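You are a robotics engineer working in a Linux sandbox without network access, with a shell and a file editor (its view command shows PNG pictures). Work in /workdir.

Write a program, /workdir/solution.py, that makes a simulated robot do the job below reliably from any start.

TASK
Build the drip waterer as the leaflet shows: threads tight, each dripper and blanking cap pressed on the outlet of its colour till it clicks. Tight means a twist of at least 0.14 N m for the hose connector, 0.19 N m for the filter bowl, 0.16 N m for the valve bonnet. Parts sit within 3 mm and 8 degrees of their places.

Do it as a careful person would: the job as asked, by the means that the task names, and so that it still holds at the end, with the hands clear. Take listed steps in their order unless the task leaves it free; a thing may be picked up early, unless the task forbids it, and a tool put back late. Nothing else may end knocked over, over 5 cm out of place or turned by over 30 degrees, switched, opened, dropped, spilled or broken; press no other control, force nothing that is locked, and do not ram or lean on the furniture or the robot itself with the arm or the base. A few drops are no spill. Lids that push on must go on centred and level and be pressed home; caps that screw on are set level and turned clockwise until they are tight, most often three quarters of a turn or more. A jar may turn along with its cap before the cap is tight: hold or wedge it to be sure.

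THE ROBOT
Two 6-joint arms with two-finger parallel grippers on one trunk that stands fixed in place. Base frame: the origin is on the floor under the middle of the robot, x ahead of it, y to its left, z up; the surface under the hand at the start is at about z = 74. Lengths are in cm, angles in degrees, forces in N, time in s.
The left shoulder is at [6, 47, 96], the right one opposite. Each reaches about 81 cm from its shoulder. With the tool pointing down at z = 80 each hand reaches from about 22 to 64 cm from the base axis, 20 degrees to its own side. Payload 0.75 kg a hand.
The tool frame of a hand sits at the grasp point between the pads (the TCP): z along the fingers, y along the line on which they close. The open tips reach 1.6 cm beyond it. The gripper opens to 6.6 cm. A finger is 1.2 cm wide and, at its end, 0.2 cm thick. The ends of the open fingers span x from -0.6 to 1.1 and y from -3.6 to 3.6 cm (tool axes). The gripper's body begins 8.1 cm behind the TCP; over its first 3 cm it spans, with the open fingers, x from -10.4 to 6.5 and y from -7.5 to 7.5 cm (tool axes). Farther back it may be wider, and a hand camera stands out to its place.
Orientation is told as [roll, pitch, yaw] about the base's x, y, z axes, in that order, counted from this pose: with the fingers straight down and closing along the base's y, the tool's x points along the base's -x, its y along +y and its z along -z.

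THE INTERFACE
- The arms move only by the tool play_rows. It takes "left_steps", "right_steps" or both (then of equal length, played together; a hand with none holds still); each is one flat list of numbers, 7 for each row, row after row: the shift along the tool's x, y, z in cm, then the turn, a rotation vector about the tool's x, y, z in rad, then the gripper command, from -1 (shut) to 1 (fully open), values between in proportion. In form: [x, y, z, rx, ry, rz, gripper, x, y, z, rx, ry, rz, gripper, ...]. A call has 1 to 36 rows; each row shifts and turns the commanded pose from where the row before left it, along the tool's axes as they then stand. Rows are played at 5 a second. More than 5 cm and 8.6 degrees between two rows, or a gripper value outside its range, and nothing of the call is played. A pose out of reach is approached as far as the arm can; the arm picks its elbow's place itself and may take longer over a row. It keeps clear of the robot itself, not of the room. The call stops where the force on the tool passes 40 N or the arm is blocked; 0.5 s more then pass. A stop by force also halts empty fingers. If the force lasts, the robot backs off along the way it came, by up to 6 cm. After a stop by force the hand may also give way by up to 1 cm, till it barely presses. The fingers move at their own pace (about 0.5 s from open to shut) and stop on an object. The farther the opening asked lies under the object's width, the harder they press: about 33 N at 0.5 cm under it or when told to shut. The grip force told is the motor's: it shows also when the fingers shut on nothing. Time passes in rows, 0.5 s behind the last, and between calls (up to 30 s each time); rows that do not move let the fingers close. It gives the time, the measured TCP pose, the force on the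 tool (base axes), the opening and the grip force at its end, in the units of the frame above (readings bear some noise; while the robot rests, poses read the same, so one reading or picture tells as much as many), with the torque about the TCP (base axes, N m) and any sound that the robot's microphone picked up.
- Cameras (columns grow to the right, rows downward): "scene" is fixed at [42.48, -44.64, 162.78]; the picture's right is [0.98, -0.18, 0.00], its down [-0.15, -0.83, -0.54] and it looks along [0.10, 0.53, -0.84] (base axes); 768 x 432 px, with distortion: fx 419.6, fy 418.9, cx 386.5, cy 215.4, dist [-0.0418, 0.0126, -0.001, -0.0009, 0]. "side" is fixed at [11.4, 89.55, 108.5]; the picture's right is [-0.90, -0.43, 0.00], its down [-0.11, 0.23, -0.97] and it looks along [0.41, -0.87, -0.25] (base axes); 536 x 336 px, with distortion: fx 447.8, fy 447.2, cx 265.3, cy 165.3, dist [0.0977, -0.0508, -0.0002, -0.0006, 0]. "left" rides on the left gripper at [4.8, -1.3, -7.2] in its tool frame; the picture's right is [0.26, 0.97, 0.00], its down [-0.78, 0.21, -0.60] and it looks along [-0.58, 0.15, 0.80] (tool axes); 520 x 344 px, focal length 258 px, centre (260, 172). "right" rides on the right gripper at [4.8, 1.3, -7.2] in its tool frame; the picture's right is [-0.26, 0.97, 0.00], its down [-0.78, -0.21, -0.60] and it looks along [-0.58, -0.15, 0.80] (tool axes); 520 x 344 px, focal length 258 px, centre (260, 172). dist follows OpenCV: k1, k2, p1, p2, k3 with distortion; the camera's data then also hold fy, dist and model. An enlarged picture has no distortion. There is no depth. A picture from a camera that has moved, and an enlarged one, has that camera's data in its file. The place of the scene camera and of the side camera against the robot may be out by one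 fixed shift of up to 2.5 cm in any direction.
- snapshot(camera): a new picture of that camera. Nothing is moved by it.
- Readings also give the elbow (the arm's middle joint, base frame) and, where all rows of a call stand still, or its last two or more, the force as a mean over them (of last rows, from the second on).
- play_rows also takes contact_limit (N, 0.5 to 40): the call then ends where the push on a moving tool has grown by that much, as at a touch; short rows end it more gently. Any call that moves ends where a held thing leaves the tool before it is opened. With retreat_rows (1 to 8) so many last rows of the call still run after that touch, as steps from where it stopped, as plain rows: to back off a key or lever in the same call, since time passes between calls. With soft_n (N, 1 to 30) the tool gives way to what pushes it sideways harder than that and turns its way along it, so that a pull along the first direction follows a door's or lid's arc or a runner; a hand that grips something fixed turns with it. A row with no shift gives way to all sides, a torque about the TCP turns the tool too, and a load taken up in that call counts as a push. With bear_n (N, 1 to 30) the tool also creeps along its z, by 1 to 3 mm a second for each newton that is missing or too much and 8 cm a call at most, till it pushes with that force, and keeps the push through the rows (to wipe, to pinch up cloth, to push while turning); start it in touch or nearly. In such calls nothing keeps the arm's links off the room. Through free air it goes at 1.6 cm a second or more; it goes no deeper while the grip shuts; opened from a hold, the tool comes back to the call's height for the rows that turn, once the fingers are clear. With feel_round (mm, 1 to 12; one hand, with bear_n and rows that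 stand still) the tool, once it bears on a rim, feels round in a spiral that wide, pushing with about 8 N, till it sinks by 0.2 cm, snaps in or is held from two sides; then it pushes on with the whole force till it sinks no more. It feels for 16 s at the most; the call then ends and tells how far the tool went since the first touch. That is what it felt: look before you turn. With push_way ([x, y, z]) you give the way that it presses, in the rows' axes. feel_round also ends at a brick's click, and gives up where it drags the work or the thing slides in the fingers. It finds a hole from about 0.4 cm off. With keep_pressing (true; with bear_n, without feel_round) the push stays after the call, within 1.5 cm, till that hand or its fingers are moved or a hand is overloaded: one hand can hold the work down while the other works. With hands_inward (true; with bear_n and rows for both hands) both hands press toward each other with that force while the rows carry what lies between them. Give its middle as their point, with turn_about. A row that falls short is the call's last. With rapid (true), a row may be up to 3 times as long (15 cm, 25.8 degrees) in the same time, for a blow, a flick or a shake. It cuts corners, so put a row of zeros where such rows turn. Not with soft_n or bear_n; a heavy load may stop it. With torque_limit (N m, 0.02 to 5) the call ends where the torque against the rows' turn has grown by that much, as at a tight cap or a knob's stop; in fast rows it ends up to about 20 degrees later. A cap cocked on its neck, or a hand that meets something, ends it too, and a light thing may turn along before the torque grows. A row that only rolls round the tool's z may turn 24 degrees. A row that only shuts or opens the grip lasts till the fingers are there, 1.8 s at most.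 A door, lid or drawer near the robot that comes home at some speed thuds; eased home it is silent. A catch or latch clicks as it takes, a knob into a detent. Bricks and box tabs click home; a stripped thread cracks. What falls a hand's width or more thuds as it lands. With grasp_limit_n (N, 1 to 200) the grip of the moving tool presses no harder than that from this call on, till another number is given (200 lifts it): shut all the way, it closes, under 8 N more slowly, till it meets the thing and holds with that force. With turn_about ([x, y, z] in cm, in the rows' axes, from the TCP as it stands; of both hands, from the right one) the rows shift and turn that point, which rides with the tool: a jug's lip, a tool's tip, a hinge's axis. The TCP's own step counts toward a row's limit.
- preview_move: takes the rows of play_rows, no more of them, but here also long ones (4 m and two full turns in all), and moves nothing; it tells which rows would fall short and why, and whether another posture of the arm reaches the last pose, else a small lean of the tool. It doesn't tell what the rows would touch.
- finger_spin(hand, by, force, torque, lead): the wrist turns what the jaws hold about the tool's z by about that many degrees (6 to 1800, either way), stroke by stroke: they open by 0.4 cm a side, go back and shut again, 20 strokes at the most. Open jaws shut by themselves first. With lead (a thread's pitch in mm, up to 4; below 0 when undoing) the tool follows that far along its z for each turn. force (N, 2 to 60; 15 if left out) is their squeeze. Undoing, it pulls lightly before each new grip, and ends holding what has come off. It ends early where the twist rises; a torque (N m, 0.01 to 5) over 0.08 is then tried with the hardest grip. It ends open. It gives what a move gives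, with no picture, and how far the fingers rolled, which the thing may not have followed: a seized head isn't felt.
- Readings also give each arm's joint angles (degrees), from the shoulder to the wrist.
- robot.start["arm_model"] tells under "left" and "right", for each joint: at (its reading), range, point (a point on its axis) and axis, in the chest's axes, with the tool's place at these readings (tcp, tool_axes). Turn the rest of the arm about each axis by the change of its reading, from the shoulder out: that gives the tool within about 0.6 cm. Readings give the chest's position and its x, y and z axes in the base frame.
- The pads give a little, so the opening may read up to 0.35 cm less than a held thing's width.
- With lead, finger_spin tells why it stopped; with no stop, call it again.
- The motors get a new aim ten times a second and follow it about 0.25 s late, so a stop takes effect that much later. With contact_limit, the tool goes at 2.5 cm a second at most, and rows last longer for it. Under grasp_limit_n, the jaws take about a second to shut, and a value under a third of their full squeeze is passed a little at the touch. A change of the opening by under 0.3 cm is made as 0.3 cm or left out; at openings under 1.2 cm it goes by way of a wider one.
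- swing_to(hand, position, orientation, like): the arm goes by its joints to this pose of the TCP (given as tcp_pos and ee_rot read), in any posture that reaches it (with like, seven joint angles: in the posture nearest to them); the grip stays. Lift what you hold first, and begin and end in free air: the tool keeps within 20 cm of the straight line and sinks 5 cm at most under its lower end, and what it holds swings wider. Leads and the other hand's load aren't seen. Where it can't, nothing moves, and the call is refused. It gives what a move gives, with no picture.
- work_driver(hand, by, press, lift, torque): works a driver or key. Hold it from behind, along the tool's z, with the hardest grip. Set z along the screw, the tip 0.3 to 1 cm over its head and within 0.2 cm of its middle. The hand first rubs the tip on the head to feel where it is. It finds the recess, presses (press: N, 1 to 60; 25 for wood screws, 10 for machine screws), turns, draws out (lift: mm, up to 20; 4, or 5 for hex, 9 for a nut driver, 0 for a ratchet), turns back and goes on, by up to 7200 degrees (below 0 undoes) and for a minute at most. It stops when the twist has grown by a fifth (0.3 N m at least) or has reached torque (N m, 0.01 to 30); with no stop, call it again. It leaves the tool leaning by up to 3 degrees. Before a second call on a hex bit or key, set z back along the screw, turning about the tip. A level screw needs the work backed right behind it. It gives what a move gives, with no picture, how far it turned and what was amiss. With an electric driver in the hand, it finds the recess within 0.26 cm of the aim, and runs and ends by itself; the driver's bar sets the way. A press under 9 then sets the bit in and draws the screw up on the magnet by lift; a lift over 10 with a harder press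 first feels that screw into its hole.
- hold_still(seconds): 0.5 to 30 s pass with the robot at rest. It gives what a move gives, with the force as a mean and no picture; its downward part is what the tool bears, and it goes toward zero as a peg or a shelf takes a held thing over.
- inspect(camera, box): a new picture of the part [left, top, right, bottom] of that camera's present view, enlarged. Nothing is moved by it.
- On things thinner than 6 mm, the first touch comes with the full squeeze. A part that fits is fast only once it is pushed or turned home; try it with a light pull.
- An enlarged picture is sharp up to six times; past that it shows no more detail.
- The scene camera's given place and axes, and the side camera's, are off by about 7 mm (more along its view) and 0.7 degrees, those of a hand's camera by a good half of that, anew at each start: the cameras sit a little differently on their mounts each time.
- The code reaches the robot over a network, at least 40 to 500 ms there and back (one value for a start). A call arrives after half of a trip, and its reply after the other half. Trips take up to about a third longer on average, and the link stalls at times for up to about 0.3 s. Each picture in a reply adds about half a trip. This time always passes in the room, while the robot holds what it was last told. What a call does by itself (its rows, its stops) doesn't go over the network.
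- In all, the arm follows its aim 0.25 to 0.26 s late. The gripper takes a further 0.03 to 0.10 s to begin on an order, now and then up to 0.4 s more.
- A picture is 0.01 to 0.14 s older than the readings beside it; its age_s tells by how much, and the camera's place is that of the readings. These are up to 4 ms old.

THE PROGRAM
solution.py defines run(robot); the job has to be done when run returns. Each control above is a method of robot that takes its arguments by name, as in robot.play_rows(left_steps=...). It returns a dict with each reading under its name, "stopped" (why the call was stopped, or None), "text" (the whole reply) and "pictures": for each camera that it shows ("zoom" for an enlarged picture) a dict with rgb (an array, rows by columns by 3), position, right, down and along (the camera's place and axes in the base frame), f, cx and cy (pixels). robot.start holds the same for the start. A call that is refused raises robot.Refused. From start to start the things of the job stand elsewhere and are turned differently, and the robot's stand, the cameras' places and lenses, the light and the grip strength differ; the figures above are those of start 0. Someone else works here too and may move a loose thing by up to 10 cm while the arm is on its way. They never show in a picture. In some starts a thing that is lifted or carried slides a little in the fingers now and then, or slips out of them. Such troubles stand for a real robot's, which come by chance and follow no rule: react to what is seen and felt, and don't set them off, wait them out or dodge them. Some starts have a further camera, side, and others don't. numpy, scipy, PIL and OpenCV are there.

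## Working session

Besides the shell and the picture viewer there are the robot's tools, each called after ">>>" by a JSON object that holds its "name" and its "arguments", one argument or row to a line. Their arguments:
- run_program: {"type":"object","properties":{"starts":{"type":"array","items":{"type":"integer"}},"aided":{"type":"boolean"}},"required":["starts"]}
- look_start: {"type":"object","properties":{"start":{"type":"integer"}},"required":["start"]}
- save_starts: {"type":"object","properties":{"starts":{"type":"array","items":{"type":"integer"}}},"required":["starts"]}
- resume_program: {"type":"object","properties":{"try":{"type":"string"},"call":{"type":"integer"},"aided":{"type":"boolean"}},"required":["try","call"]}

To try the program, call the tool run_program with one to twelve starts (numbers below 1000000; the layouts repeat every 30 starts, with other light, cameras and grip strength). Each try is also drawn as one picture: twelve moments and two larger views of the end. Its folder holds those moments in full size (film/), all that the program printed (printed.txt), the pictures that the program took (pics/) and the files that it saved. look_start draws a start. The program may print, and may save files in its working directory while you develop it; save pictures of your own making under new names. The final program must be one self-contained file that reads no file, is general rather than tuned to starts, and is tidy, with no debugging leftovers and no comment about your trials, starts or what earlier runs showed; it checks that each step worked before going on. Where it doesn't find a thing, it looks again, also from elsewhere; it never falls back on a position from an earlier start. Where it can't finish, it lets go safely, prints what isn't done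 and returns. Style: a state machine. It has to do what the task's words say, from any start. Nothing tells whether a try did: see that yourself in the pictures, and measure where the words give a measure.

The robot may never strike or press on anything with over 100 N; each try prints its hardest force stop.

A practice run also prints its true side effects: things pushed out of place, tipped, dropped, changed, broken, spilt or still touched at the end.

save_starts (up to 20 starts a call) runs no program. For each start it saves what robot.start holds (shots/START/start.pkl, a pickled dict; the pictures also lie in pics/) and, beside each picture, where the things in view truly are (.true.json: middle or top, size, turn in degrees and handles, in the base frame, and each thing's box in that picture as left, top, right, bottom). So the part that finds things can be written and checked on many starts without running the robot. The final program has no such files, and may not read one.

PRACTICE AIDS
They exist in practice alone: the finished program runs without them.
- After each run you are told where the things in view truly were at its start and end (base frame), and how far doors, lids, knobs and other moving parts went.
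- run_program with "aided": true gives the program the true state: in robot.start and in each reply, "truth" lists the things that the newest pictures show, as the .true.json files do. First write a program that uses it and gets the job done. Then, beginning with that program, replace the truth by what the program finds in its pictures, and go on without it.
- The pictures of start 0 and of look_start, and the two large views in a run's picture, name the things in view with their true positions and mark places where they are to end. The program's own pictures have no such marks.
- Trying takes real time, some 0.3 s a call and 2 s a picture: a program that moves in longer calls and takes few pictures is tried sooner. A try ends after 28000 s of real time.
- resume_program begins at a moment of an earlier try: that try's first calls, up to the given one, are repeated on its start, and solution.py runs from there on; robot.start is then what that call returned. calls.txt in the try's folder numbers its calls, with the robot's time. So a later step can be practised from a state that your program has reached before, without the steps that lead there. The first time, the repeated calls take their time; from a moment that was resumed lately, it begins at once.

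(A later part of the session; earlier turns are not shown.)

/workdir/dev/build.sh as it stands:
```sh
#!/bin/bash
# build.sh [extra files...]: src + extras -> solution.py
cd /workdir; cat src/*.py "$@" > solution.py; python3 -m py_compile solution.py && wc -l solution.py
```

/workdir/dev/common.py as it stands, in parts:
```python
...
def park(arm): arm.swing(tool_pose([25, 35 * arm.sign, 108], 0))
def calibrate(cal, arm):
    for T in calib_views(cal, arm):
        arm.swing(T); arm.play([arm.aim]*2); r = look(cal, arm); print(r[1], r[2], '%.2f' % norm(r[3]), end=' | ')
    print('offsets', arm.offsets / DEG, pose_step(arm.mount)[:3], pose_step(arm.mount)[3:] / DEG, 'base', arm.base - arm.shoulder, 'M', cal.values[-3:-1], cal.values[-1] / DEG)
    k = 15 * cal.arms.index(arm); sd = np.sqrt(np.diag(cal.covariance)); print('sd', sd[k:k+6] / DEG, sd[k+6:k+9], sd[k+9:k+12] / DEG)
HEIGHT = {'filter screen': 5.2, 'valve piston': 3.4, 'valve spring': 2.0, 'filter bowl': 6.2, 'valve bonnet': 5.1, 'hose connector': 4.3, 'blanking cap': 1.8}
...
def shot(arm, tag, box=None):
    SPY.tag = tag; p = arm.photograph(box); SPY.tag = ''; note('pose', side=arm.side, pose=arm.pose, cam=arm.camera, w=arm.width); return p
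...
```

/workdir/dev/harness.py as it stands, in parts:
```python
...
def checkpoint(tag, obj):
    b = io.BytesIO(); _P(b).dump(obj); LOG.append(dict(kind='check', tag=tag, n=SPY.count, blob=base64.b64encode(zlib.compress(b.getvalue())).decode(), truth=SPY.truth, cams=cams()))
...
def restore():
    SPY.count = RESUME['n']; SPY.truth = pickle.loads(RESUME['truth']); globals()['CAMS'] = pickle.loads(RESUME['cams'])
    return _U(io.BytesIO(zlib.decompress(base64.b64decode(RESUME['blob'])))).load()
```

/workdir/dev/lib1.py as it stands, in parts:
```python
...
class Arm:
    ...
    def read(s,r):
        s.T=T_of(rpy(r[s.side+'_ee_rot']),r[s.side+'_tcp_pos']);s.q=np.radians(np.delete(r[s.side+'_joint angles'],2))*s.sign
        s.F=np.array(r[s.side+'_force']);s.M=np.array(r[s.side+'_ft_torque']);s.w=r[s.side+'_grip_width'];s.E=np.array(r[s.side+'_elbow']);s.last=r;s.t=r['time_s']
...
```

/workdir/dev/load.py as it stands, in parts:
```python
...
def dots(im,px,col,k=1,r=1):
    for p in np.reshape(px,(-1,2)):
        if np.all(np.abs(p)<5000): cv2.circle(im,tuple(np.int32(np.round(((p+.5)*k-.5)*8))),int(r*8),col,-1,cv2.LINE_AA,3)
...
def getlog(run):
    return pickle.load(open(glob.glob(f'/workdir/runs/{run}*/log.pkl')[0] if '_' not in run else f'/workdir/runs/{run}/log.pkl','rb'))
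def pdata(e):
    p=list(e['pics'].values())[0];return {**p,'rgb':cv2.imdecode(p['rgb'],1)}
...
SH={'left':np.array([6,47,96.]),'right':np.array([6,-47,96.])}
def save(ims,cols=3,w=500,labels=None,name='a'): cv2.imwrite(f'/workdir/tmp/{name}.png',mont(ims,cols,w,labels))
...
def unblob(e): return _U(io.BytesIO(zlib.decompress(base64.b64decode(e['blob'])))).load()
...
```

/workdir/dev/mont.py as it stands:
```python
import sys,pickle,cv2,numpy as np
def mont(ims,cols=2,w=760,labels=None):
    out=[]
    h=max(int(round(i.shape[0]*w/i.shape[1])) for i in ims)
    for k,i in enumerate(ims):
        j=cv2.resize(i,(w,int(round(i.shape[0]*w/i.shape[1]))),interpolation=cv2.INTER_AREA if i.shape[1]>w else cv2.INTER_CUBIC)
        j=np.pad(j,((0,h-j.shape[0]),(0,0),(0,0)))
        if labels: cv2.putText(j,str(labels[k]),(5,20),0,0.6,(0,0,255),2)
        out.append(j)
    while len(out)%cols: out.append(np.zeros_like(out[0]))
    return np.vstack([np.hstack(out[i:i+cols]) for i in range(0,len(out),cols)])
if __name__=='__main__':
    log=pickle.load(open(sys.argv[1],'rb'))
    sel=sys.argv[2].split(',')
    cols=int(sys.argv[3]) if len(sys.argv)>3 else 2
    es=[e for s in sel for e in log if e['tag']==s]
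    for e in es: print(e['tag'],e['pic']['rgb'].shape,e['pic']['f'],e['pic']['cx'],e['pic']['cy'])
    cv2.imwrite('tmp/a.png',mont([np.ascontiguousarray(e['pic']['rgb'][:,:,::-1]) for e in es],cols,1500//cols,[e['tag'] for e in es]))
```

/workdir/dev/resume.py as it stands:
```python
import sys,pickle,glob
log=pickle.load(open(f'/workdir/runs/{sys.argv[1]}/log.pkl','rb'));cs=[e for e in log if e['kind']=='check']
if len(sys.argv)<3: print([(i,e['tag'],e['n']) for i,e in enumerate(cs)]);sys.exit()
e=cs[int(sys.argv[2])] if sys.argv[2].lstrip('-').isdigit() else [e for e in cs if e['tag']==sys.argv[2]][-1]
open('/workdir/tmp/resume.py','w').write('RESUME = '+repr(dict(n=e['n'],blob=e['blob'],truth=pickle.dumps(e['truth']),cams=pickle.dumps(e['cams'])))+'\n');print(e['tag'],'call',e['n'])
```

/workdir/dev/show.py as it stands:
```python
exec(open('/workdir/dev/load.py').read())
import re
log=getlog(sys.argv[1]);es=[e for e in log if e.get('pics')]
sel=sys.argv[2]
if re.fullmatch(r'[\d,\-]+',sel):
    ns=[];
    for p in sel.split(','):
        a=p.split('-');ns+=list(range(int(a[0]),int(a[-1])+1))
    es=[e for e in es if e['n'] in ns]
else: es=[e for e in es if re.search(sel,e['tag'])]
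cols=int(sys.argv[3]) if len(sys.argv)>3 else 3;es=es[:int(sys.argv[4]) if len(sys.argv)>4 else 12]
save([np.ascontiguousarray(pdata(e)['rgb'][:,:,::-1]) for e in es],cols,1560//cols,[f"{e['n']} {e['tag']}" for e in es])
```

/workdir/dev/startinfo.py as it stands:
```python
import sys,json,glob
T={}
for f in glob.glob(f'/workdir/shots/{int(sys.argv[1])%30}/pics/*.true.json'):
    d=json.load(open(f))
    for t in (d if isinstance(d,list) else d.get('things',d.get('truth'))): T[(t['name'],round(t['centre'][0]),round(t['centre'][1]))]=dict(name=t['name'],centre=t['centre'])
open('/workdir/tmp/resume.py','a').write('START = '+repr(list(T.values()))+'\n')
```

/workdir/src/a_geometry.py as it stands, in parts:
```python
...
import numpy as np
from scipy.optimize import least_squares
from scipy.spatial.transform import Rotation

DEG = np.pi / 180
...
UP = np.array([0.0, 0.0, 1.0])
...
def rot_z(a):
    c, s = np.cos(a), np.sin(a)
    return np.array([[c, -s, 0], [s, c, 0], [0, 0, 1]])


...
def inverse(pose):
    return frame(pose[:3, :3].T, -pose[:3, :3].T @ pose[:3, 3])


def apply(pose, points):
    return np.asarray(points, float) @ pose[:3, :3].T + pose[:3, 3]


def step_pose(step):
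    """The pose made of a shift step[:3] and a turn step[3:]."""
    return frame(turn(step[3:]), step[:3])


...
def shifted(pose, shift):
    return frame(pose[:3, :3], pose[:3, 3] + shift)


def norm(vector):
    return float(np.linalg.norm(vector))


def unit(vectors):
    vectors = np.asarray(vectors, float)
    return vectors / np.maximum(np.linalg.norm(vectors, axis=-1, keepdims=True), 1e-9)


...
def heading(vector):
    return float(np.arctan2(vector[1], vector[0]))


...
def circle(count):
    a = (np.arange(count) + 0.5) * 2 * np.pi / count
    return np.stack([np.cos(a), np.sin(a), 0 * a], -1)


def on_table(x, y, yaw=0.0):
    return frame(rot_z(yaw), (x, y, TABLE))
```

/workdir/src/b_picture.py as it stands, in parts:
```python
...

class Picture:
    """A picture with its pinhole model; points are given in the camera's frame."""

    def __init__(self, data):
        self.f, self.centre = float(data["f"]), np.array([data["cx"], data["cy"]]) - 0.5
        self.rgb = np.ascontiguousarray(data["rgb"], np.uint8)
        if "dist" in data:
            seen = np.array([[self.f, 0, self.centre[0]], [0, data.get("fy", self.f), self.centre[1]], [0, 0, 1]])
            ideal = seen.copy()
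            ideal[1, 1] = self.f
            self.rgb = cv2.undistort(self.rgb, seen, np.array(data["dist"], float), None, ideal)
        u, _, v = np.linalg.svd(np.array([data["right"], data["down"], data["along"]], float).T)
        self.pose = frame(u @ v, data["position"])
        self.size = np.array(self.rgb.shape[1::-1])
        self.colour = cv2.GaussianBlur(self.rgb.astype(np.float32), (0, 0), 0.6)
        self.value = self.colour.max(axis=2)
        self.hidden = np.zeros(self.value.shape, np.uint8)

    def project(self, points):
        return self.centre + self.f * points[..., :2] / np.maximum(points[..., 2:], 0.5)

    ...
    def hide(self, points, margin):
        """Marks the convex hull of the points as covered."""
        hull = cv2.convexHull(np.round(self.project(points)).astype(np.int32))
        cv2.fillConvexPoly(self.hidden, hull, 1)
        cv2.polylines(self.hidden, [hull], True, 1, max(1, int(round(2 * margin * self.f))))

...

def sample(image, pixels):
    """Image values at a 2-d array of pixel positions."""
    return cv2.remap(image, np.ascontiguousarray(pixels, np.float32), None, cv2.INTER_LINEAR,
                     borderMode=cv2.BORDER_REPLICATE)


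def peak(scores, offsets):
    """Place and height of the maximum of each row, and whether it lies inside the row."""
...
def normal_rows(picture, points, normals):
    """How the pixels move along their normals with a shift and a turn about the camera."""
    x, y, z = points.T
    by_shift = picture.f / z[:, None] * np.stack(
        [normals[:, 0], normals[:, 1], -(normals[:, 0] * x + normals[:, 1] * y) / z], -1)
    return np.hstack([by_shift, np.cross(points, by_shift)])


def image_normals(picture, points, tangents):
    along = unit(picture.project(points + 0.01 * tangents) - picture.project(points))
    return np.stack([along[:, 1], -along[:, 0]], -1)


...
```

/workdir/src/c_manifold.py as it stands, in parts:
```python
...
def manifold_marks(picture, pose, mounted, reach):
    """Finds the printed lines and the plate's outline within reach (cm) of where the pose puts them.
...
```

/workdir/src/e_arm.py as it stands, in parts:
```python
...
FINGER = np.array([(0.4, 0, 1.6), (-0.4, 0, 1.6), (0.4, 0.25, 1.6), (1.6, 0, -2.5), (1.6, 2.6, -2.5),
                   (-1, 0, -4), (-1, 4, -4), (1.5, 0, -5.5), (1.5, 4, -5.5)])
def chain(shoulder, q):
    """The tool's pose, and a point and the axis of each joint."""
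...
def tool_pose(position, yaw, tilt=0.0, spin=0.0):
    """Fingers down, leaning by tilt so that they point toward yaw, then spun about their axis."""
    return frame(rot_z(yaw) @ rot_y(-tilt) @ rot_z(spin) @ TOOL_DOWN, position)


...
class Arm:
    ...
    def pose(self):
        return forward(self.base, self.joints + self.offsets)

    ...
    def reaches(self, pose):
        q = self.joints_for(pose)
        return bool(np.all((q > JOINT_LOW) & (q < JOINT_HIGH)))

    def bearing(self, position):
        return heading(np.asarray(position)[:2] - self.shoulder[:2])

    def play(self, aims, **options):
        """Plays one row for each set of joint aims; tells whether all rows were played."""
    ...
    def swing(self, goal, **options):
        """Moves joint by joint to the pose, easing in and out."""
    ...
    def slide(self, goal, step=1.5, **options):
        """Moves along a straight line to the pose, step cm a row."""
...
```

View /workdir/tmp/a.png

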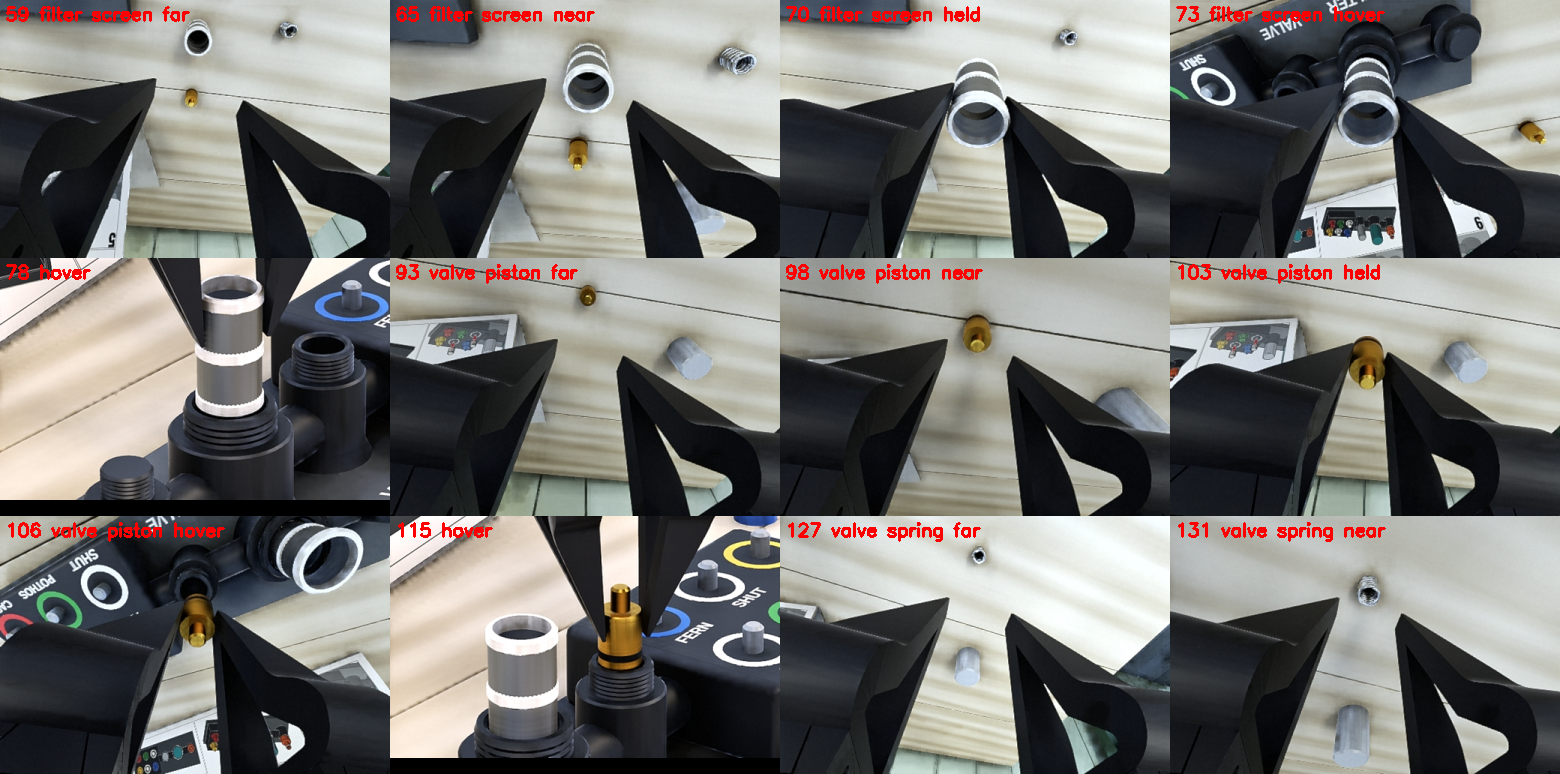

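```bash
cd /workdir; cat > tmp/e1.py <<'E'
def zoom(arm, X, half, tag):
    c = apply(inverse(arm.pose @ arm.camera), X); u = np.array([260, 172]) + 258 * c[:2] / c[2]; h = half * 258 / c[2]
    u = np.clip(u, [h, h], [520 - h, 344 - h]); return shot(arm, tag, [u[0] - h, u[1] - h, u[0] + h, u[1] + h])
def main(robot):
    L, R, cal = restore(); park(L); calibrate(cal, R); checkpoint('both', (L, R, cal))
    for t in START:
        n = t['name']
        if n in ('drip manifold', 'green dripper', 'blue dripper') or 'leaf' in n: continue
        arm = L if t['centre'][1] > 15 else R; X = np.array(t['centre']); H = HEIGHT.get(n, 3.1)
        if arm is L and R.pose[1, 3] > -20: park(R)
        if arm is R and L.pose[1, 3] < 30: park(L)
        for tilt, az, d in ((40, 0, 19), (30, 50, 17), (-5, 0, 16)):
            for k in range(12):
                T = tool_pose([0, 0, 0], arm.bearing(X) + (az + (8 * k if tilt > 20 and norm(X[:2] - arm.shoulder[:2]) < 58 else 0)) * DEG * arm.sign, (tilt + (4 * k if tilt < 20 else 0)) * DEG)
                T[:3, 3] = X - d * (T[:3, :3] @ [-0.38, 0.12 * arm.sign, 0.92]) - T[:3, :3] @ [4.8, -1.3 * arm.sign, -7.2]
                if arm.reaches(T): break
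            else: continue
            if T[2, 3] < 82.5: T[:3, 3] -= T[:3, :3] @ [-0.38, 0.12 * arm.sign, 0.92] * (82.5 - T[2, 3]) * 2
            arm.swing(shifted(T, [0, 0, 7])); arm.slide(T); arm.play([arm.aim] * 2); zoom(arm, X, H / 2 + 2, n); arm.slide(shifted(T, [0, 0, 7]))
E
python3 dev/resume.py 018_start14 dragged; python3 dev/startinfo.py 14; dev/build.sh dev/harness.py dev/common.py tmp/resume.py tmp/e1.py
```

```text
dragged call 58
833 solution.py
```

>>> {"name": "resume_program", "arguments": {
  "try": "018_start14",
  "call": 58,
  "aided": true
}}

```text
start 14: the program ran to its end; ended at 361 s after 174 calls; force stops 0; side effects: none; picture: runs/019_start14/film.png
truly, at the start (base frame, cm): drip manifold middle [60.2, 9.1, 77.5], turned -88.0 degrees; filter screen middle [45.5, 42.8, 76.6], turned -117.0 degrees; valve piston middle [54.5, 32.9, 75.7], turned -56.0 degrees; valve spring middle [50.9, 43.1, 75.0], turned -72.0 degrees; filter bowl middle [47.5, 51.5, 77.1], turned -76.0 degrees; valve bonnet middle [63.8, 41.8, 76.5], turned -69.0 degrees; hose connector middle [39.8, 32.7, 76.1], turned -129.0 degrees; blue dripper middle [63.4, -21.4, 75.5], turned -118.0 degrees; yellow dripper middle [40.5, -4.6, 75.5], turned -72.0 degrees; green dripper middle [50.2, -17.5, 75.5], turned -88.0 degrees; red dripper middle [52.3, -26.7, 75.5], turned -63.0 degrees; blanking cap middle [45.8, -10.8, 74.9], turned -66.0 degrees; blanking cap middle [52.1, -21.9, 74.9], turned -111.0 degrees
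truly, at the end (base frame, cm): drip manifold middle [47.9, 7.7, 77.5], turned -81.0 degrees; filter screen middle [45.5, 42.8, 76.6], turned -117.0 degrees; valve piston middle [54.5, 32.9, 75.7], turned -56.0 degrees; valve spring middle [54.3, 36.5, 75.0], turned -72.0 degrees; filter bowl middle [47.5, 51.5, 77.1], turned -76.0 degrees; valve bonnet middle [63.8, 41.8, 76.5], turned -69.0 degrees; hose connector middle [39.8, 32.7, 76.1], turned -129.0 degrees; blue dripper middle [63.4, -21.4, 75.5], turned -118.0 degrees; yellow dripper middle [40.5, -4.6, 75.5], turned -72.0 degrees; green dripper middle [50.2, -17.5, 75.5], turned -88.0 degrees; red dripper middle [52.3, -26.7, 75.5], turned -63.0 degrees; blanking cap middle [45.6, -11.3, 74.9], turned -62.0 degrees; blanking cap middle [52.1, -21.9, 74.9], turned -111.0 degrees
15 265 1.87 | 22 293 3.10 | 9 249 2.30 | 79 296 2.50 | 0 311 0.08 | 0 303 0.00 | 11 224 2.54 | 71 224 2.63 | 9 229 4.09 | offsets [0. 0. 0. 0. 0. 0.] [0. 0. 0.] [0. 0. 0.] base [0. 0. 0.] M [59.76  8.68] -87.8288309848752
sd [1.  0.5 0.6 2.5 2.2 2.2] [0.35 0.35 0.35] [0.35 0.35 0.35]
```

```bash
cd /workdir; rm -f tmp/a.png; python3 dev/show.py 019_start14 'filter|valve|hose|dripper|cap' 6 30; python3 - <<'E'
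exec(open('/workdir/dev/load.py').read())
log=getlog('019_start14')
for e in log:
    if e['kind']=='inspect':
        p=pdata(e);sp=[t['centre'] for t in e['r'].get('truth',[]) if 'spring' in t['name']];print(e['n'],e['tag'][-6:],e['kw']['box'][2]-e['kw']['box'][0],p['rgb'].shape[:2],round(p['f']),sp,end=' | ')
E
```

```text
91 screen 124 (344, 520) 722 [[50.9, 43.1, 75.0]] | 96 screen 136 (344, 520) 653 [[50.9, 43.1, 75.0]] | 101 screen 145 (344, 520) 608 [[50.9, 43.1, 75.0]] | 106 piston 94 (344, 520) 944 [[50.9, 43.1, 75.0]] | 111 piston 106 (344, 520) 838 [[50.9, 43.1, 75.0]] | 116 piston 118 (344, 520) 759 [[50.9, 43.1, 75.0]] | 121 spring 72 (344, 520) 1233 [[50.9, 43.1, 75.0]] | 126 spring 80 (344, 520) 1096 [[50.9, 43.1, 75.0]] | 131 spring 95 (344, 520) 935 [[54.3, 36.5, 75.0]] | 136 r bowl 135 (344, 520) 658 [[54.3, 36.5, 75.0]] | 141 r bowl 154 (344, 520) 580 [[54.3, 36.5, 75.0]] | 146 r bowl 163 (344, 520) 548 [[54.3, 36.5, 75.0]] | 151 bonnet 136 (344, 520) 648 [[54.3, 36.5, 75.0]] | 156 bonnet 144 (344, 520) 612 [[54.3, 36.5, 75.0]] | 161 nector 110 (344, 520) 807 [[54.3, 36.5, 75.0]] | 166 nector 123 (344, 520) 722 [[54.3, 36.5, 75.0]] | 171 nector 133 (344, 520) 668 [[54.3, 36.5, 75.0]] | 176 ripper 92 (344, 520) 976 [[54.3, 36.5, 75.0]] | 181 ripper 103 (344, 520) 870 [[54.3, 36.5, 75.0]] | 186 ripper 115 (344, 520) 772 [[54.3, 36.5, 75.0]] | 191 ripper 93 (344, 520) 955 [[54.3, 36.5, 75.0]] | 196 ripper 102 (344, 520) 870 [[54.3, 36.5, 75.0]] | 201 ripper 116 (344, 520) 765 [[54.3, 36.5, 75.0]] | 206 ng cap 70 (344, 520) 1268 [[54.3, 36.5, 75.0]] | 211 ng cap 79 (344, 520) 1138 [[54.3, 36.5, 75.0]] | 216 ng cap 95 (344, 520) 935 [[54.3, 36.5, 75.0]] | 221 ng cap 70 (344, 520) 1268 [[54.3, 36.5, 75.0]] | 226 ng cap 78 (344, 520) 1124 [[54.3, 36.5, 75.0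]] | 231 ng cap 95 (344, 520) 935 [[54.3, 36.5, 75.0]] | 
```

View /workdir/tmp/a.png

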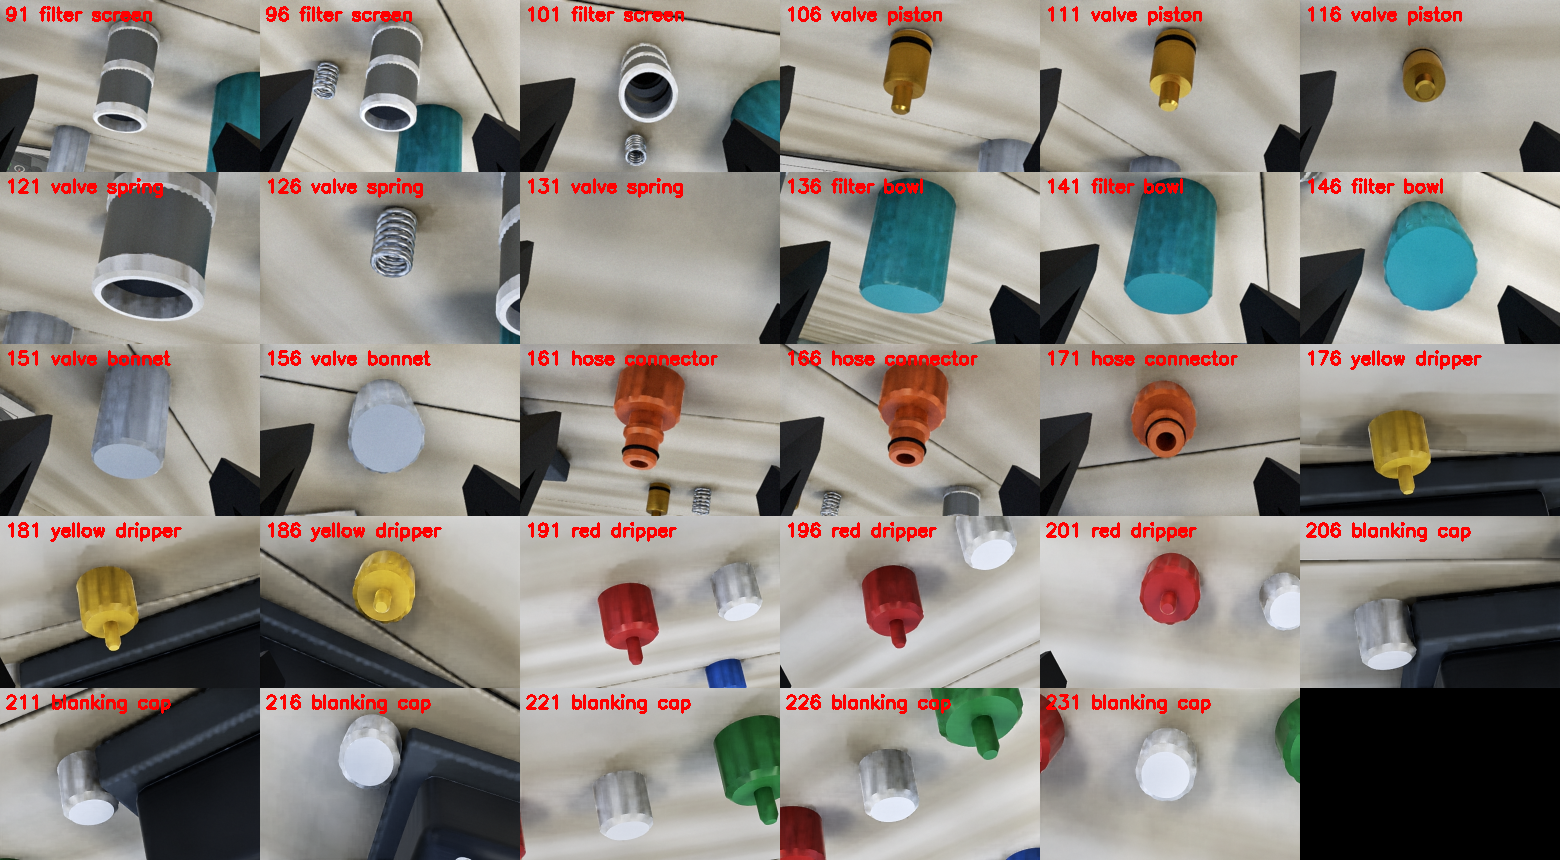

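```bash
cd /workdir; python3 - <<'E'
exec(open('/workdir/dev/load.py').read())
for run in ('018_start14','017_start7'):
  for e in getlog(run):
    if e['kind']=='note' and e['tag']=='lag':
        P,pts,ax=chain(SH['left'],e['q']);tau=-np.cross(ax,(P[:3,3]-pts)/100)@e['F']
        print((e['aim']-e['q'])/DEG,tau,e['F'])
log=getlog('019_start14')
print([t for e in log if e.get('r',{}).get('truth') for t in e['r']['truth'] if 'leaf' in t['name']][:1])
seen={}
for e in log:
    for t in e.get('r',{}).get('truth') or []: seen[t['name']]=t
for t in seen.values(): print(t['name'],t['size'],t.get('foot_top_z'))
print(seen['valve spring'])
E
```

```text
[-1.13 -1.12  1.14 -0.53  0.99 -0.06] [-1.39 -1.16 -1.47 -0.65 -0.81  0.  ] [-3.7  5.1 -0.4]
[-2.09 -0.8   0.28 -0.35  2.26 -0.44] [-8.28  4.33  6.57  0.01  5.57  0.  ] [27.8 -3.4 -0.2]
[-2.97 -1.48  1.58  0.02  1.43 -0.01] [-8.88  3.92  6.15 -0.05  4.92  0.  ] [24.6  0.   0.3]
[-3.45 -1.47  1.72 -0.2   1.29  0.35] [-10.05   4.45   6.87   0.05   5.1    0.  ] [25.5  1.7  1.2]
[-3.78 -0.92  0.75 -0.13  1.58  0.41] [-10.23   3.61   6.16  -0.07   4.68   0.  ] [23.3  3.8  0.7]
[-4.05 -1.23  1.33 -0.21  1.55  0.3 ] [-11.69   3.22   5.82  -0.28   4.77   0.  ] [23.4  6.9  0.5]
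[-4.42 -1.18  1.17 -0.03  1.53  0.04] [-11.13   3.14   6.22   0.03   4.87   0.  ] [24.   5.3  0.1]
[-4.76 -1.07  0.87  0.27  1.71 -0.04] [-11.59   4.03   7.52   0.44   5.31  -0.  ] [26.6  4.2  1. ]
[-0.84 -0.05  0.97 -1.13  0.32  0.01] [-3.02  0.57 -1.04 -0.84 -1.24  0.  ] [-3.8  8.1  2.6]
[-1.6   0.25  0.97 -1.78  1.62 -0.45] [-4.33  5.21  5.33 -1.02  2.92 -0.  ] [14.9 -1.4  5.2]
[-3.39 -0.23  1.91 -1.85  1.04 -1.03] [-8.42  8.02  9.58 -2.03  5.18  0.  ] [27.8 -1.8  7.4]
[0. 0. 0. 0. 0. 0.] [-0.14 -0.39 -0.11 -0.04  0.05 -0.  ] [ 0.5 -0.1 -0.8]
[-0.28 -1.34  0.38  0.39 -0.46 -0.63] [-0.44  0.15  3.38 -0.07  2.39  0.  ] [10.1 -8.3 -3.6]
[-0.19 -1.32  0.44  0.21 -0.53 -0.62] [-0.74  0.37  3.61 -0.19  2.36  0.  ] [ 9.9 -8.3 -3.2]
[{'name': 'drip waterer leaflet', 'centre': [85.5, 23.3, 87.3], 'size': [42.0, 19.3, 26.5], 'yaw': -75.0, 'tilt': 0, 'foot_top_z': [74.0, 100.5]}]
drip manifold [35.0, 12.5, 7.0] [74.0, 81.0]
filter screen [2.8, 2.8, 5.2] [74.0, 79.2]
valve piston [1.8, 1.8, 3.4] [74.0, 77.4]
valve spring [1.5, 1.5, 2.0] [74.0, 76.0]
filter bowl [4.8, 4.8, 6.2] [74.0, 80.2]
valve bonnet [3.6, 3.6, 5.1] [74.0, 79.1]
hose connector [3.3, 3.3, 4.3] [74.0, 78.3]
blue dripper [2.4, 2.4, 3.1] [74.0, 77.1]
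yellow dripper [2.4, 2.4, 3.1] [74.0, 77.1]
green dripper [2.4, 2.4, 3.1] [74.0, 77.1]
red dripper [2.4, 2.4, 3.1] [74.0, 77.1]
blanking cap [1.9, 1.9, 1.8] [74.0, 75.8]
drip waterer leaflet [42.0, 19.3, 26.5] [74.0, 100.5]
{'name': 'valve spring', 'centre': [54.3, 36.5, 75.0], 'size': [1.5, 1.5, 2.0], 'yaw': -72.0, 'tilt': 0, 'foot_top_z': [74.0, 76.0]}
```

```bash
cd /workdir; sed -i 's/STIFFNESS = .*/STIFFNESS = np.array([250, 500, 330, 120, 160, 60]) \/ DEG/' src/e_arm.py
cat > src/d_parts.py <<'E'

# ---------------------------------------------------------------- the parts
# A part's frame: origin in the middle of its foot, z along its axis.

class Kind:
    """A kind of part: a stack of (radius, top, colour) cylinders, and how it is gripped."""

    def __init__(self, name, stack, bore, tips, squeeze):
        self.name, self.bore, self.tips, self.squeeze = name, bore, tips, squeeze
        self.radii = np.array([layer[0] for layer in stack])
        self.levels = np.array([0.0] + [layer[1] for layer in stack])
        self.colours = [layer[2] for layer in stack]
        self.radius, self.height = self.radii.max(), self.levels[-1]

    def layers(self):
        return zip(self.radii, self.levels[:-1], self.levels[1:], self.colours)

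    def hides(self, points, eye):
        """Whether the part stands between each point and the eye."""
        way = eye - points
        rise = np.where(np.abs(way[:, 2]) < 1e-6, 1e-6, way[:, 2])
        nearest = -(points[:, :2] * way[:, :2]).sum(1) / np.maximum((way[:, :2] ** 2).sum(1), 1e-9)
        hidden = np.zeros(len(points), bool)
        for radius, low, high, _ in self.layers():
            ends = np.clip(np.sort([(low + 0.01 - points[:, 2]) / rise, (high - 0.01 - points[:, 2]) / rise], 0), 0, 1)
            closest = points[:, :2] + np.clip(nearest, *ends)[:, None] * way[:, :2]
            hidden |= (ends[1] > ends[0]) & (np.linalg.norm(closest, axis=1) < radius - 0.01)
        return hidden

    def edges(self, eye, spacing=0.16):
        """Points and tangents on the rims, colour borders and flanks that the eye sees."""
        rims = [(self.radii[0], 0.0), (self.radii[-1], self.height)] + [(self.bore, self.height)] * (self.bore > 0)
        rims += [(max(self.radii[k - 1:k + 1]), self.levels[k]) for k in range(1, len(self.radii))]
        points, tangents = [], []
        for radius, level in rims:
            ways = circle(int(2 * np.pi * radius / spacing))
            points.append(ways * radius + level * UP)
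            tangents.append(np.cross(UP, ways))
        for radius, low, high, _ in self.layers():
            if norm(eye[:2]) > 1.5 * radius:
                levels = np.arange(low + spacing, high - spacing / 2, spacing)[:, None]
                for side in (-1, 1):
                    angle = heading(eye) + side * np.arccos(radius / norm(eye[:2]))
                    points.append(radius * rot_z(angle)[:, 0] + levels * UP)
                    tangents.append(np.tile(UP, (len(levels), 1)))
        points, tangents = np.vstack(points), np.vstack(tangents)
        seen = ~self.hides(points, eye)
        return points[seen], tangents[seen]


def dripper(colour):
    return Kind(colour + " dripper", [(1.18, 1.87, colour), (1.05, 2.0, colour), (0.27, 3.05, colour)], 0, 0.65, 60)


SCREEN = Kind("filter screen", [(1.4, 0.5, "white"), (1.37, 2.35, "slate"), (1.4, 2.85, "white"),
                                (1.37, 4.7, "slate"), (1.4, 5.2, "white")], 1.1, 2.8, 12)
BOWL = Kind("filter bowl", [(2.37, 6.05, "teal"), (2.2, 6.2, "teal")], 0, 3.4, 25)
PISTON = Kind("valve piston", [(0.88, 0.45, "brass"), (0.9, 0.75, "black"), (0.88, 2.4, "brass"),
                               (0.37, 3.35, "brass")], 0, 1.45, 14)
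SPRING = Kind("valve spring", [(0.73, 2.0, "steel")], 0.55, 0.7, 8)
BONNET = Kind("valve bonnet", [(1.78, 4.95, "grey"), (1.62, 5.1, "grey")], 0, 3.2, 25)
CONNECTOR = Kind("hose connector", [(1.63, 1.8, "orange"), (1.45, 1.95, "orange"), (0.85, 2.7, "orange"),
                                    (1.0, 3.0, "orange"), (0.8, 3.6, "orange"), (0.87, 3.85, "black"),
                                    (0.8, 4.25, "orange")], 0.42, 0.6, 25)
DRIPPERS = [dripper(colour) for colour in ("red", "green", "yellow", "blue")]
CAP = Kind("blanking cap", [(0.93, 1.66, "white"), (0.79, 1.8, "white")], 0, 0.55, 60)
KINDS = [SCREEN, BOWL, PISTON, SPRING, BONNET, CONNECTOR, *DRIPPERS, CAP]


def visible_edges(picture, kind, pose):
    """The edges of a part (its pose in the camera's frame) that the picture can show."""
    points, tangents = kind.edges(inverse(pose)[:3, 3])
    keep = picture.sees(apply(pose, points))
    return points[keep], tangents[keep]


def edge_field(picture, pose, kind, margin):
    """Thin edges about a part as doubled-angle vectors, with the corner of that cut-out."""
    middle = apply(pose, kind.height / 2 * UP)
    half = (np.hypot(kind.radius, kind.height / 2) + margin) * picture.f / max(middle[2], 3) * 1.3
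    low = np.clip(picture.project(middle) - half, 0, picture.size - 8).astype(int)
    high = np.clip(picture.project(middle) + half, low + 8, picture.size).astype(int)
    scale = picture.f / max(middle[2], 3)
    tones = cv2.GaussianBlur(picture.tones[low[1]:high[1], low[0]:high[0]], (0, 0), max(0.4, 0.025 * scale))
    dx, dy = (cv2.Sobel(tones, cv2.CV_32F, *order, scale=0.125) for order in ((1, 0), (0, 1)))
    field = np.dstack([(dx * dx - dy * dy).sum(2), 2 * (dx * dy).sum(2)])
    energy = np.linalg.norm(field, axis=2)
    around = cv2.dilate(energy, np.ones((max(3, int(0.1 * scale) | 1),) * 2, np.uint8))
    return field / (around + (80 / max(scale, 20)) ** 2)[..., None], low, scale


def search_part(picture, kind, guess, modes):
    """Coarse weights of the modes (steps of one standard deviation in the part's frame) that fit the picture."""
    points, tangents = visible_edges(picture, kind, guess)
    if len(points) < 10:
        return np.zeros(len(modes))
    spread = np.linalg.norm(modes[:, :3], axis=1).max()
    field, corner, scale = edge_field(picture, guess, kind, 3 * spread)
    random = np.random.default_rng(0)
    draws = random.normal(size=(1200, len(modes))) * 1.2
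    draws[0] = 0
    for blur in np.geomspace(np.clip(0.35 * spread, 0.06, 0.2), 0.035, 5):
        soft = np.pad(cv2.GaussianBlur(field, (0, 0), max(blur * scale, 0.5)) * (blur / 0.035) ** 0.7,
                      ((1, 1), (1, 1), (0, 0)))
        steps = draws @ modes
        turns = guess[:3, :3] @ Rotation.from_rotvec(steps[:, 3:]).as_matrix()
        moved = points @ turns.transpose(0, 2, 1) + apply(guess, steps[:, :3])[:, None]
        pixels = picture.project(moved)
        along = unit(picture.project(moved + 0.01 * tangents @ turns.transpose(0, 2, 1)) - pixels)
        found = sample(soft, pixels - corner + 1)
        match = found[..., 0] * (along[..., 1] ** 2 - along[..., 0] ** 2) - 2 * found[..., 1] * along.prod(-1)
        elite = draws[np.argsort(0.5 * (draws ** 2).sum(1) - 60 * match.mean(1))[:25]]
        scatter = 0.3 * np.cov(elite.T) + np.diag((0.4 * blur / np.abs(modes * (1, 1, 1, 2, 2, 2)).max(1)).clip(0, 0.3) ** 2)
        draws = np.vstack([elite, np.repeat(elite, 12, 0) + random.multivariate_normal(0 * elite[0], scatter, 300)])
    return elite[0]


def part_marks(picture, kind, pose, reach):
    """The part's edge points, their image normals and how far (cm) the picture's edges lie off them."""
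    model, tangents = visible_edges(picture, kind, pose)
    if len(model) < 10:
        return np.zeros((0, 3)), np.zeros((0, 2)), np.zeros((0, 2)), np.zeros(0, bool)
    points = apply(pose, model)
    pixels, normals = picture.project(points), image_normals(picture, points, tangents @ pose[:3, :3].T)
    scale = picture.f / points[:, 2]
    offsets, span, flank = np.linspace(-1, 1, 15), np.maximum(reach * scale, 1.6), np.maximum(0.03 * scale, 0.8)
    places = pixels[:, None] + (offsets * span[:, None])[..., None] * normals[:, None]
    across, along = (normals * flank[:, None])[:, None], (normals[:, ::-1] * (-1, 1) * 0.05 * scale[:, None])[:, None]
    step = sum(sample(picture.tones, places + k * along + across) - sample(picture.tones, places + k * along - across)
               for k in (-1, 0, 1)) / 3
    place, height, inner = peak(np.linalg.norm(step, axis=2) * (1 - 0.3 * offsets ** 2), offsets)
    return model, normals, pixels + (place * span)[:, None] * normals, inner & (height > 4)


def fit_part(picture, kind, guess, modes):
    """The part's pose in the camera's frame, and the share of its edges that the picture bears out."""
    weights, support = search_part(picture, kind, guess, modes), 0.0
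    for reach in (0.12, 0.09, 0.07, 0.06):
        model, normals, found, good = part_marks(picture, kind, guess @ step_pose(weights @ modes), reach)
        if not len(model):
            return guess, 0.0
        for _ in range(3):
            pose = guess @ step_pose(weights @ modes)
            points = apply(pose, model)
            scale = picture.f / points[:, 2]
            miss = ((found - picture.project(points)) * normals).sum(1) / scale
            by_shift = normal_rows(picture, points, normals)[:, :3] / scale[:, None] @ pose[:3, :3]
            rows = np.hstack([by_shift, np.cross(model, by_shift)]) @ modes.T
            tolerance = np.maximum(0.45 * reach, 0.6 / scale)
            trust = good / (1 + (miss / tolerance) ** 2) ** 2 / (2 * tolerance) ** 2
            weights = weights + np.linalg.solve(rows.T @ (rows * trust[:, None]) + np.eye(len(modes)),
                                                rows.T @ (miss * trust) - weights)
            support = float(np.mean(good & (np.abs(miss) < 1.3 * tolerance)))
    return guess @ step_pose(weights @ modes), support
E
python3 - <<'E'
s=open('src/b_picture.py').read()
s=s.replace('''        self.hidden = np.zeros(self.value.shape, np.uint8)
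''','''        self.tones = self.colour @ TONES
        self.hidden, self.solids = np.zeros(self.value.shape, np.uint8), []
''')
s=s.replace('''class Picture:''','''TONES = np.array([[0.2, 0.6, 0.4], [0.2, -0.6, 0.4], [0.2, 0.0, -0.8]], np.float32)


class Picture:''')
s=s.replace('''        """Marks the convex hull of the points as covered."""
''','''        """Marks the convex hull of the points as a thing in the way."""
        self.solids.append(ConvexHull(points).equations)
''')
s=s.replace('''

def sample(''','''
    def sees(self, points):
        """Which points lie in view, with no marked thing before them."""
        pixels = self.project(points)
        seen = np.all((pixels >= 2) & (pixels <= self.size - 3), axis=-1) & (points[:, 2] > 2)
        for faces in self.solids:
            rate = points @ faces[:, :3].T
            crossing = -faces[:, 3] / np.where(np.abs(rate) < 1e-9, 1e-9, rate)
            enter, leave = np.where(rate < 0, crossing, 0).max(1), np.where(rate < 0, 1, crossing).min(1)
            seen &= enter > np.minimum(leave, 0.98)
        return seen


def sample(''',1)
open('src/b_picture.py','w').write(s)
s=open('src/a_geometry.py').read()
s=s.replace('from scipy.optimize import least_squares\n','from scipy.spatial import ConvexHull\n');open('src/a_geometry.py','w').write(s)
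E
cat >> dev/load.py <<'E'
KIND={k.name:k for k in KINDS}
def shots(run):
    """(entry, Picture with true-ish pose, pose note) for each tagged hand picture"""
    log=getlog(run);out=[]
    for e,n in zip(log,log[1:]+[{}]):
        if e.get('pics') and n.get('kind')=='note' and n['tag']=='look': n=log[log.index(n)+1] if False else [x for x in log if x['kind']=='note' and x['tag']=='pose' and x['n']==e['n']][:1];n=n[0] if isinstance(n,list) and n else (n or {})
        if e.get('pics') and n.get('kind')=='note' and n['tag']=='pose': out.append((e,n))
    return out
def picture_of(e,n):
    p=Picture(pdata(e));p.pose=n['pose']@n['cam']
    for side in(-1,1): p.hide(apply(inverse(n['cam']),(FINGER+(0,n['w']/2,0))*(1,side,1)),0.02)
    return p
def overlay(p,kind,pose,size=390,marks=True,half=None):
    c=apply(pose,[0,0,kind.height/2]);u=p.project(c);h=(half or np.hypot(kind.radius,kind.height/2)*1.15)*p.f/c[2];k=size/(2*h)
    A=np.array([[k,0,size/2-k*u[0]],[0,k,size/2-k*u[1]]]);im=cv2.warpAffine(p.rgb[:,:,::-1],A,(size,size),flags=cv2.INTER_CUBIC)
    pts,_=visible_edges(p,kind,pose);dots(im,p.project(apply(pose,pts))@A[:,:2].T+A[:,2],(255,0,255),r=1)
    return im
E
cat > tmp/v.py <<'E'
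exec(open('/workdir/dev/load.py').read())
ims=[];lab=[]
for e,n in shots('019_start14'):
    if e['n'] not in (91,101,111,126,141,156,166,171,191,201,221,231): continue
    k=KIND[e['tag']];p=picture_of(e,n)
    ts=[t for t in e['r']['truth'] if t['name']==k.name];t=min(ts,key=lambda t:norm(p.project(apply(inverse(p.pose),t['centre']))-p.size/2))
    G=inverse(p.pose)@on_table(*t['centre'][:2]);t0=time.time()
    T,s=fit_part(p,k,G,np.diag([.6,.6,.5,.03,.03,0])[:5]);W=p.pose@T
    print(e['n'],k.name,W[:3,3]-[*t['centre'][:2],74],W[:2,2]/DEG,'%.2f'%s,'%.2fs'%(time.time()-t0));ims.append(overlay(p,k,T));lab.append(e['n'])
save(ims,4,390,lab)
E
rm -f tmp/a.png; python3 tmp/v.py
```

```text
91 filter screen [ 0.13 -0.22 -0.53] [0.01 0.05] 0.64 0.23s
101 filter screen [-0.13 -0.15 -0.44] [-1.19 -1.07] 0.67 0.19s
111 valve piston [-0.38 -0.38 -0.32] [-0.39 -0.16] 0.86 0.14s
126 valve spring [-0.06 -0.09 -0.67] [-0.79  0.03] 0.76 0.16s
141 filter bowl [-0.21 -0.38 -0.29] [-0.1  -0.07] 0.85 0.20s
156 valve bonnet [-0.3  -0.39 -0.15] [-0.01  0.06] 0.90 0.20s
166 hose connector [-0.25 -0.27 -0.45] [-0.35 -0.14] 0.72 0.21s
171 hose connector [-0.27 -0.25 -0.43] [ 0.17 -0.13] 0.81 0.21s
191 red dripper [ 1.03 -1.05  0.58] [1.14 0.99] 0.85 0.17s
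201 red dripper [-0.54 -0.09  0.32] [ 1.53 -0.3 ] 0.76 0.17s
221 blanking cap [ 1.08 -1.06  0.64] [0.59 0.07] 0.81 0.16s
231 blanking cap [-0.24 -0.28  0.02] [0.35 0.91] 0.68 0.15s
```

View /workdir/tmp/a.png

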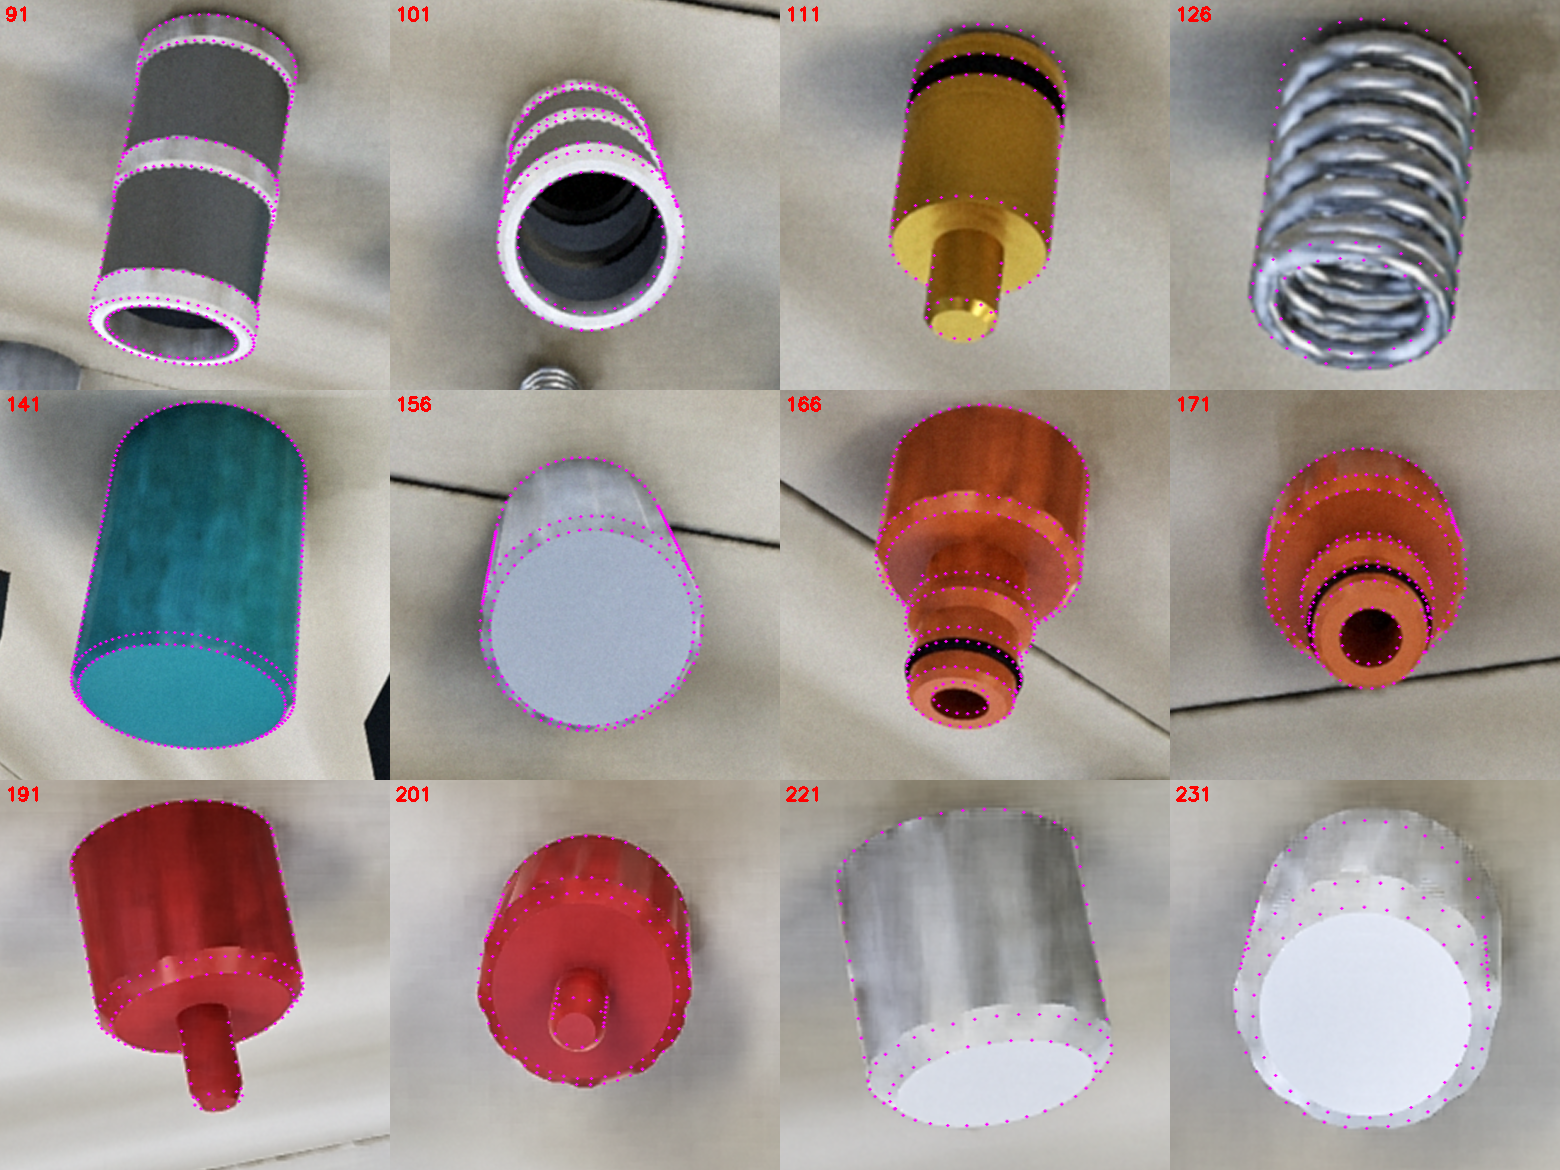

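```bash
cd /workdir; cat > tmp/v.py <<'E'
exec(open('/workdir/dev/load.py').read())
from scipy.optimize import least_squares
data=[]
for run in ('017_start14','017_start7'):
    log=getlog(run);L,R,cal=unblob([e for e in log if e['kind']=='check'][0])
    es=[e for e in log if e['kind']=='snapshot'][:9]
    for e,v in zip(es,cal.views):
        p=Picture(pdata(e))
        for side in(-1,1): p.hide(apply(inverse(L.camera),(FINGER+(0,3.3,0))*(1,side,1)),0.02)
        T=v[3];m,nr,f,w,il,_=manifold_marks(p,T,(),.15);data.append((p,T,m,nr,f,w,il))
def res(x):
    out=[]
    for k,(p,T,m,nr,f,w,il) in enumerate(data):
        m=m.copy();top=m[:,2]>4;low=il&~top
        m[top]+=[x[0],x[1],x[2]];m[top,:2]+=(m[top,:2]-[9.6,0])*x[3];m[low]+=[x[4],x[5],x[6]]
        out.append(((f-p.project(apply(step_pose(x[7+6*k:13+6*k])@T,m)))*nr).sum(1)*np.sqrt(w))
    return np.concatenate(out)
r=least_squares(res,np.zeros(7+6*len(data)),loss='cauchy',f_scale=.6);print(r.x[:7].round(3).tolist(),np.sqrt(np.diag(np.linalg.inv(r.jac.T@r.jac)))[:7].round(3).tolist(),np.abs(res(0*r.x)).mean(),np.abs(r.fun).mean())
E
python3 tmp/v.py; rm -f tmp/a.png; python3 dev/show.py 012_start26 '^hover' 2 2
```

```text
[-0.043, 0.001, 0.052, -0.004, -0.013, 0.007, 0.062] [0.022, 0.014, 0.022, 0.001, 0.016, 0.008, 0.019] 0.37374077281006174 0.348378212396936
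```

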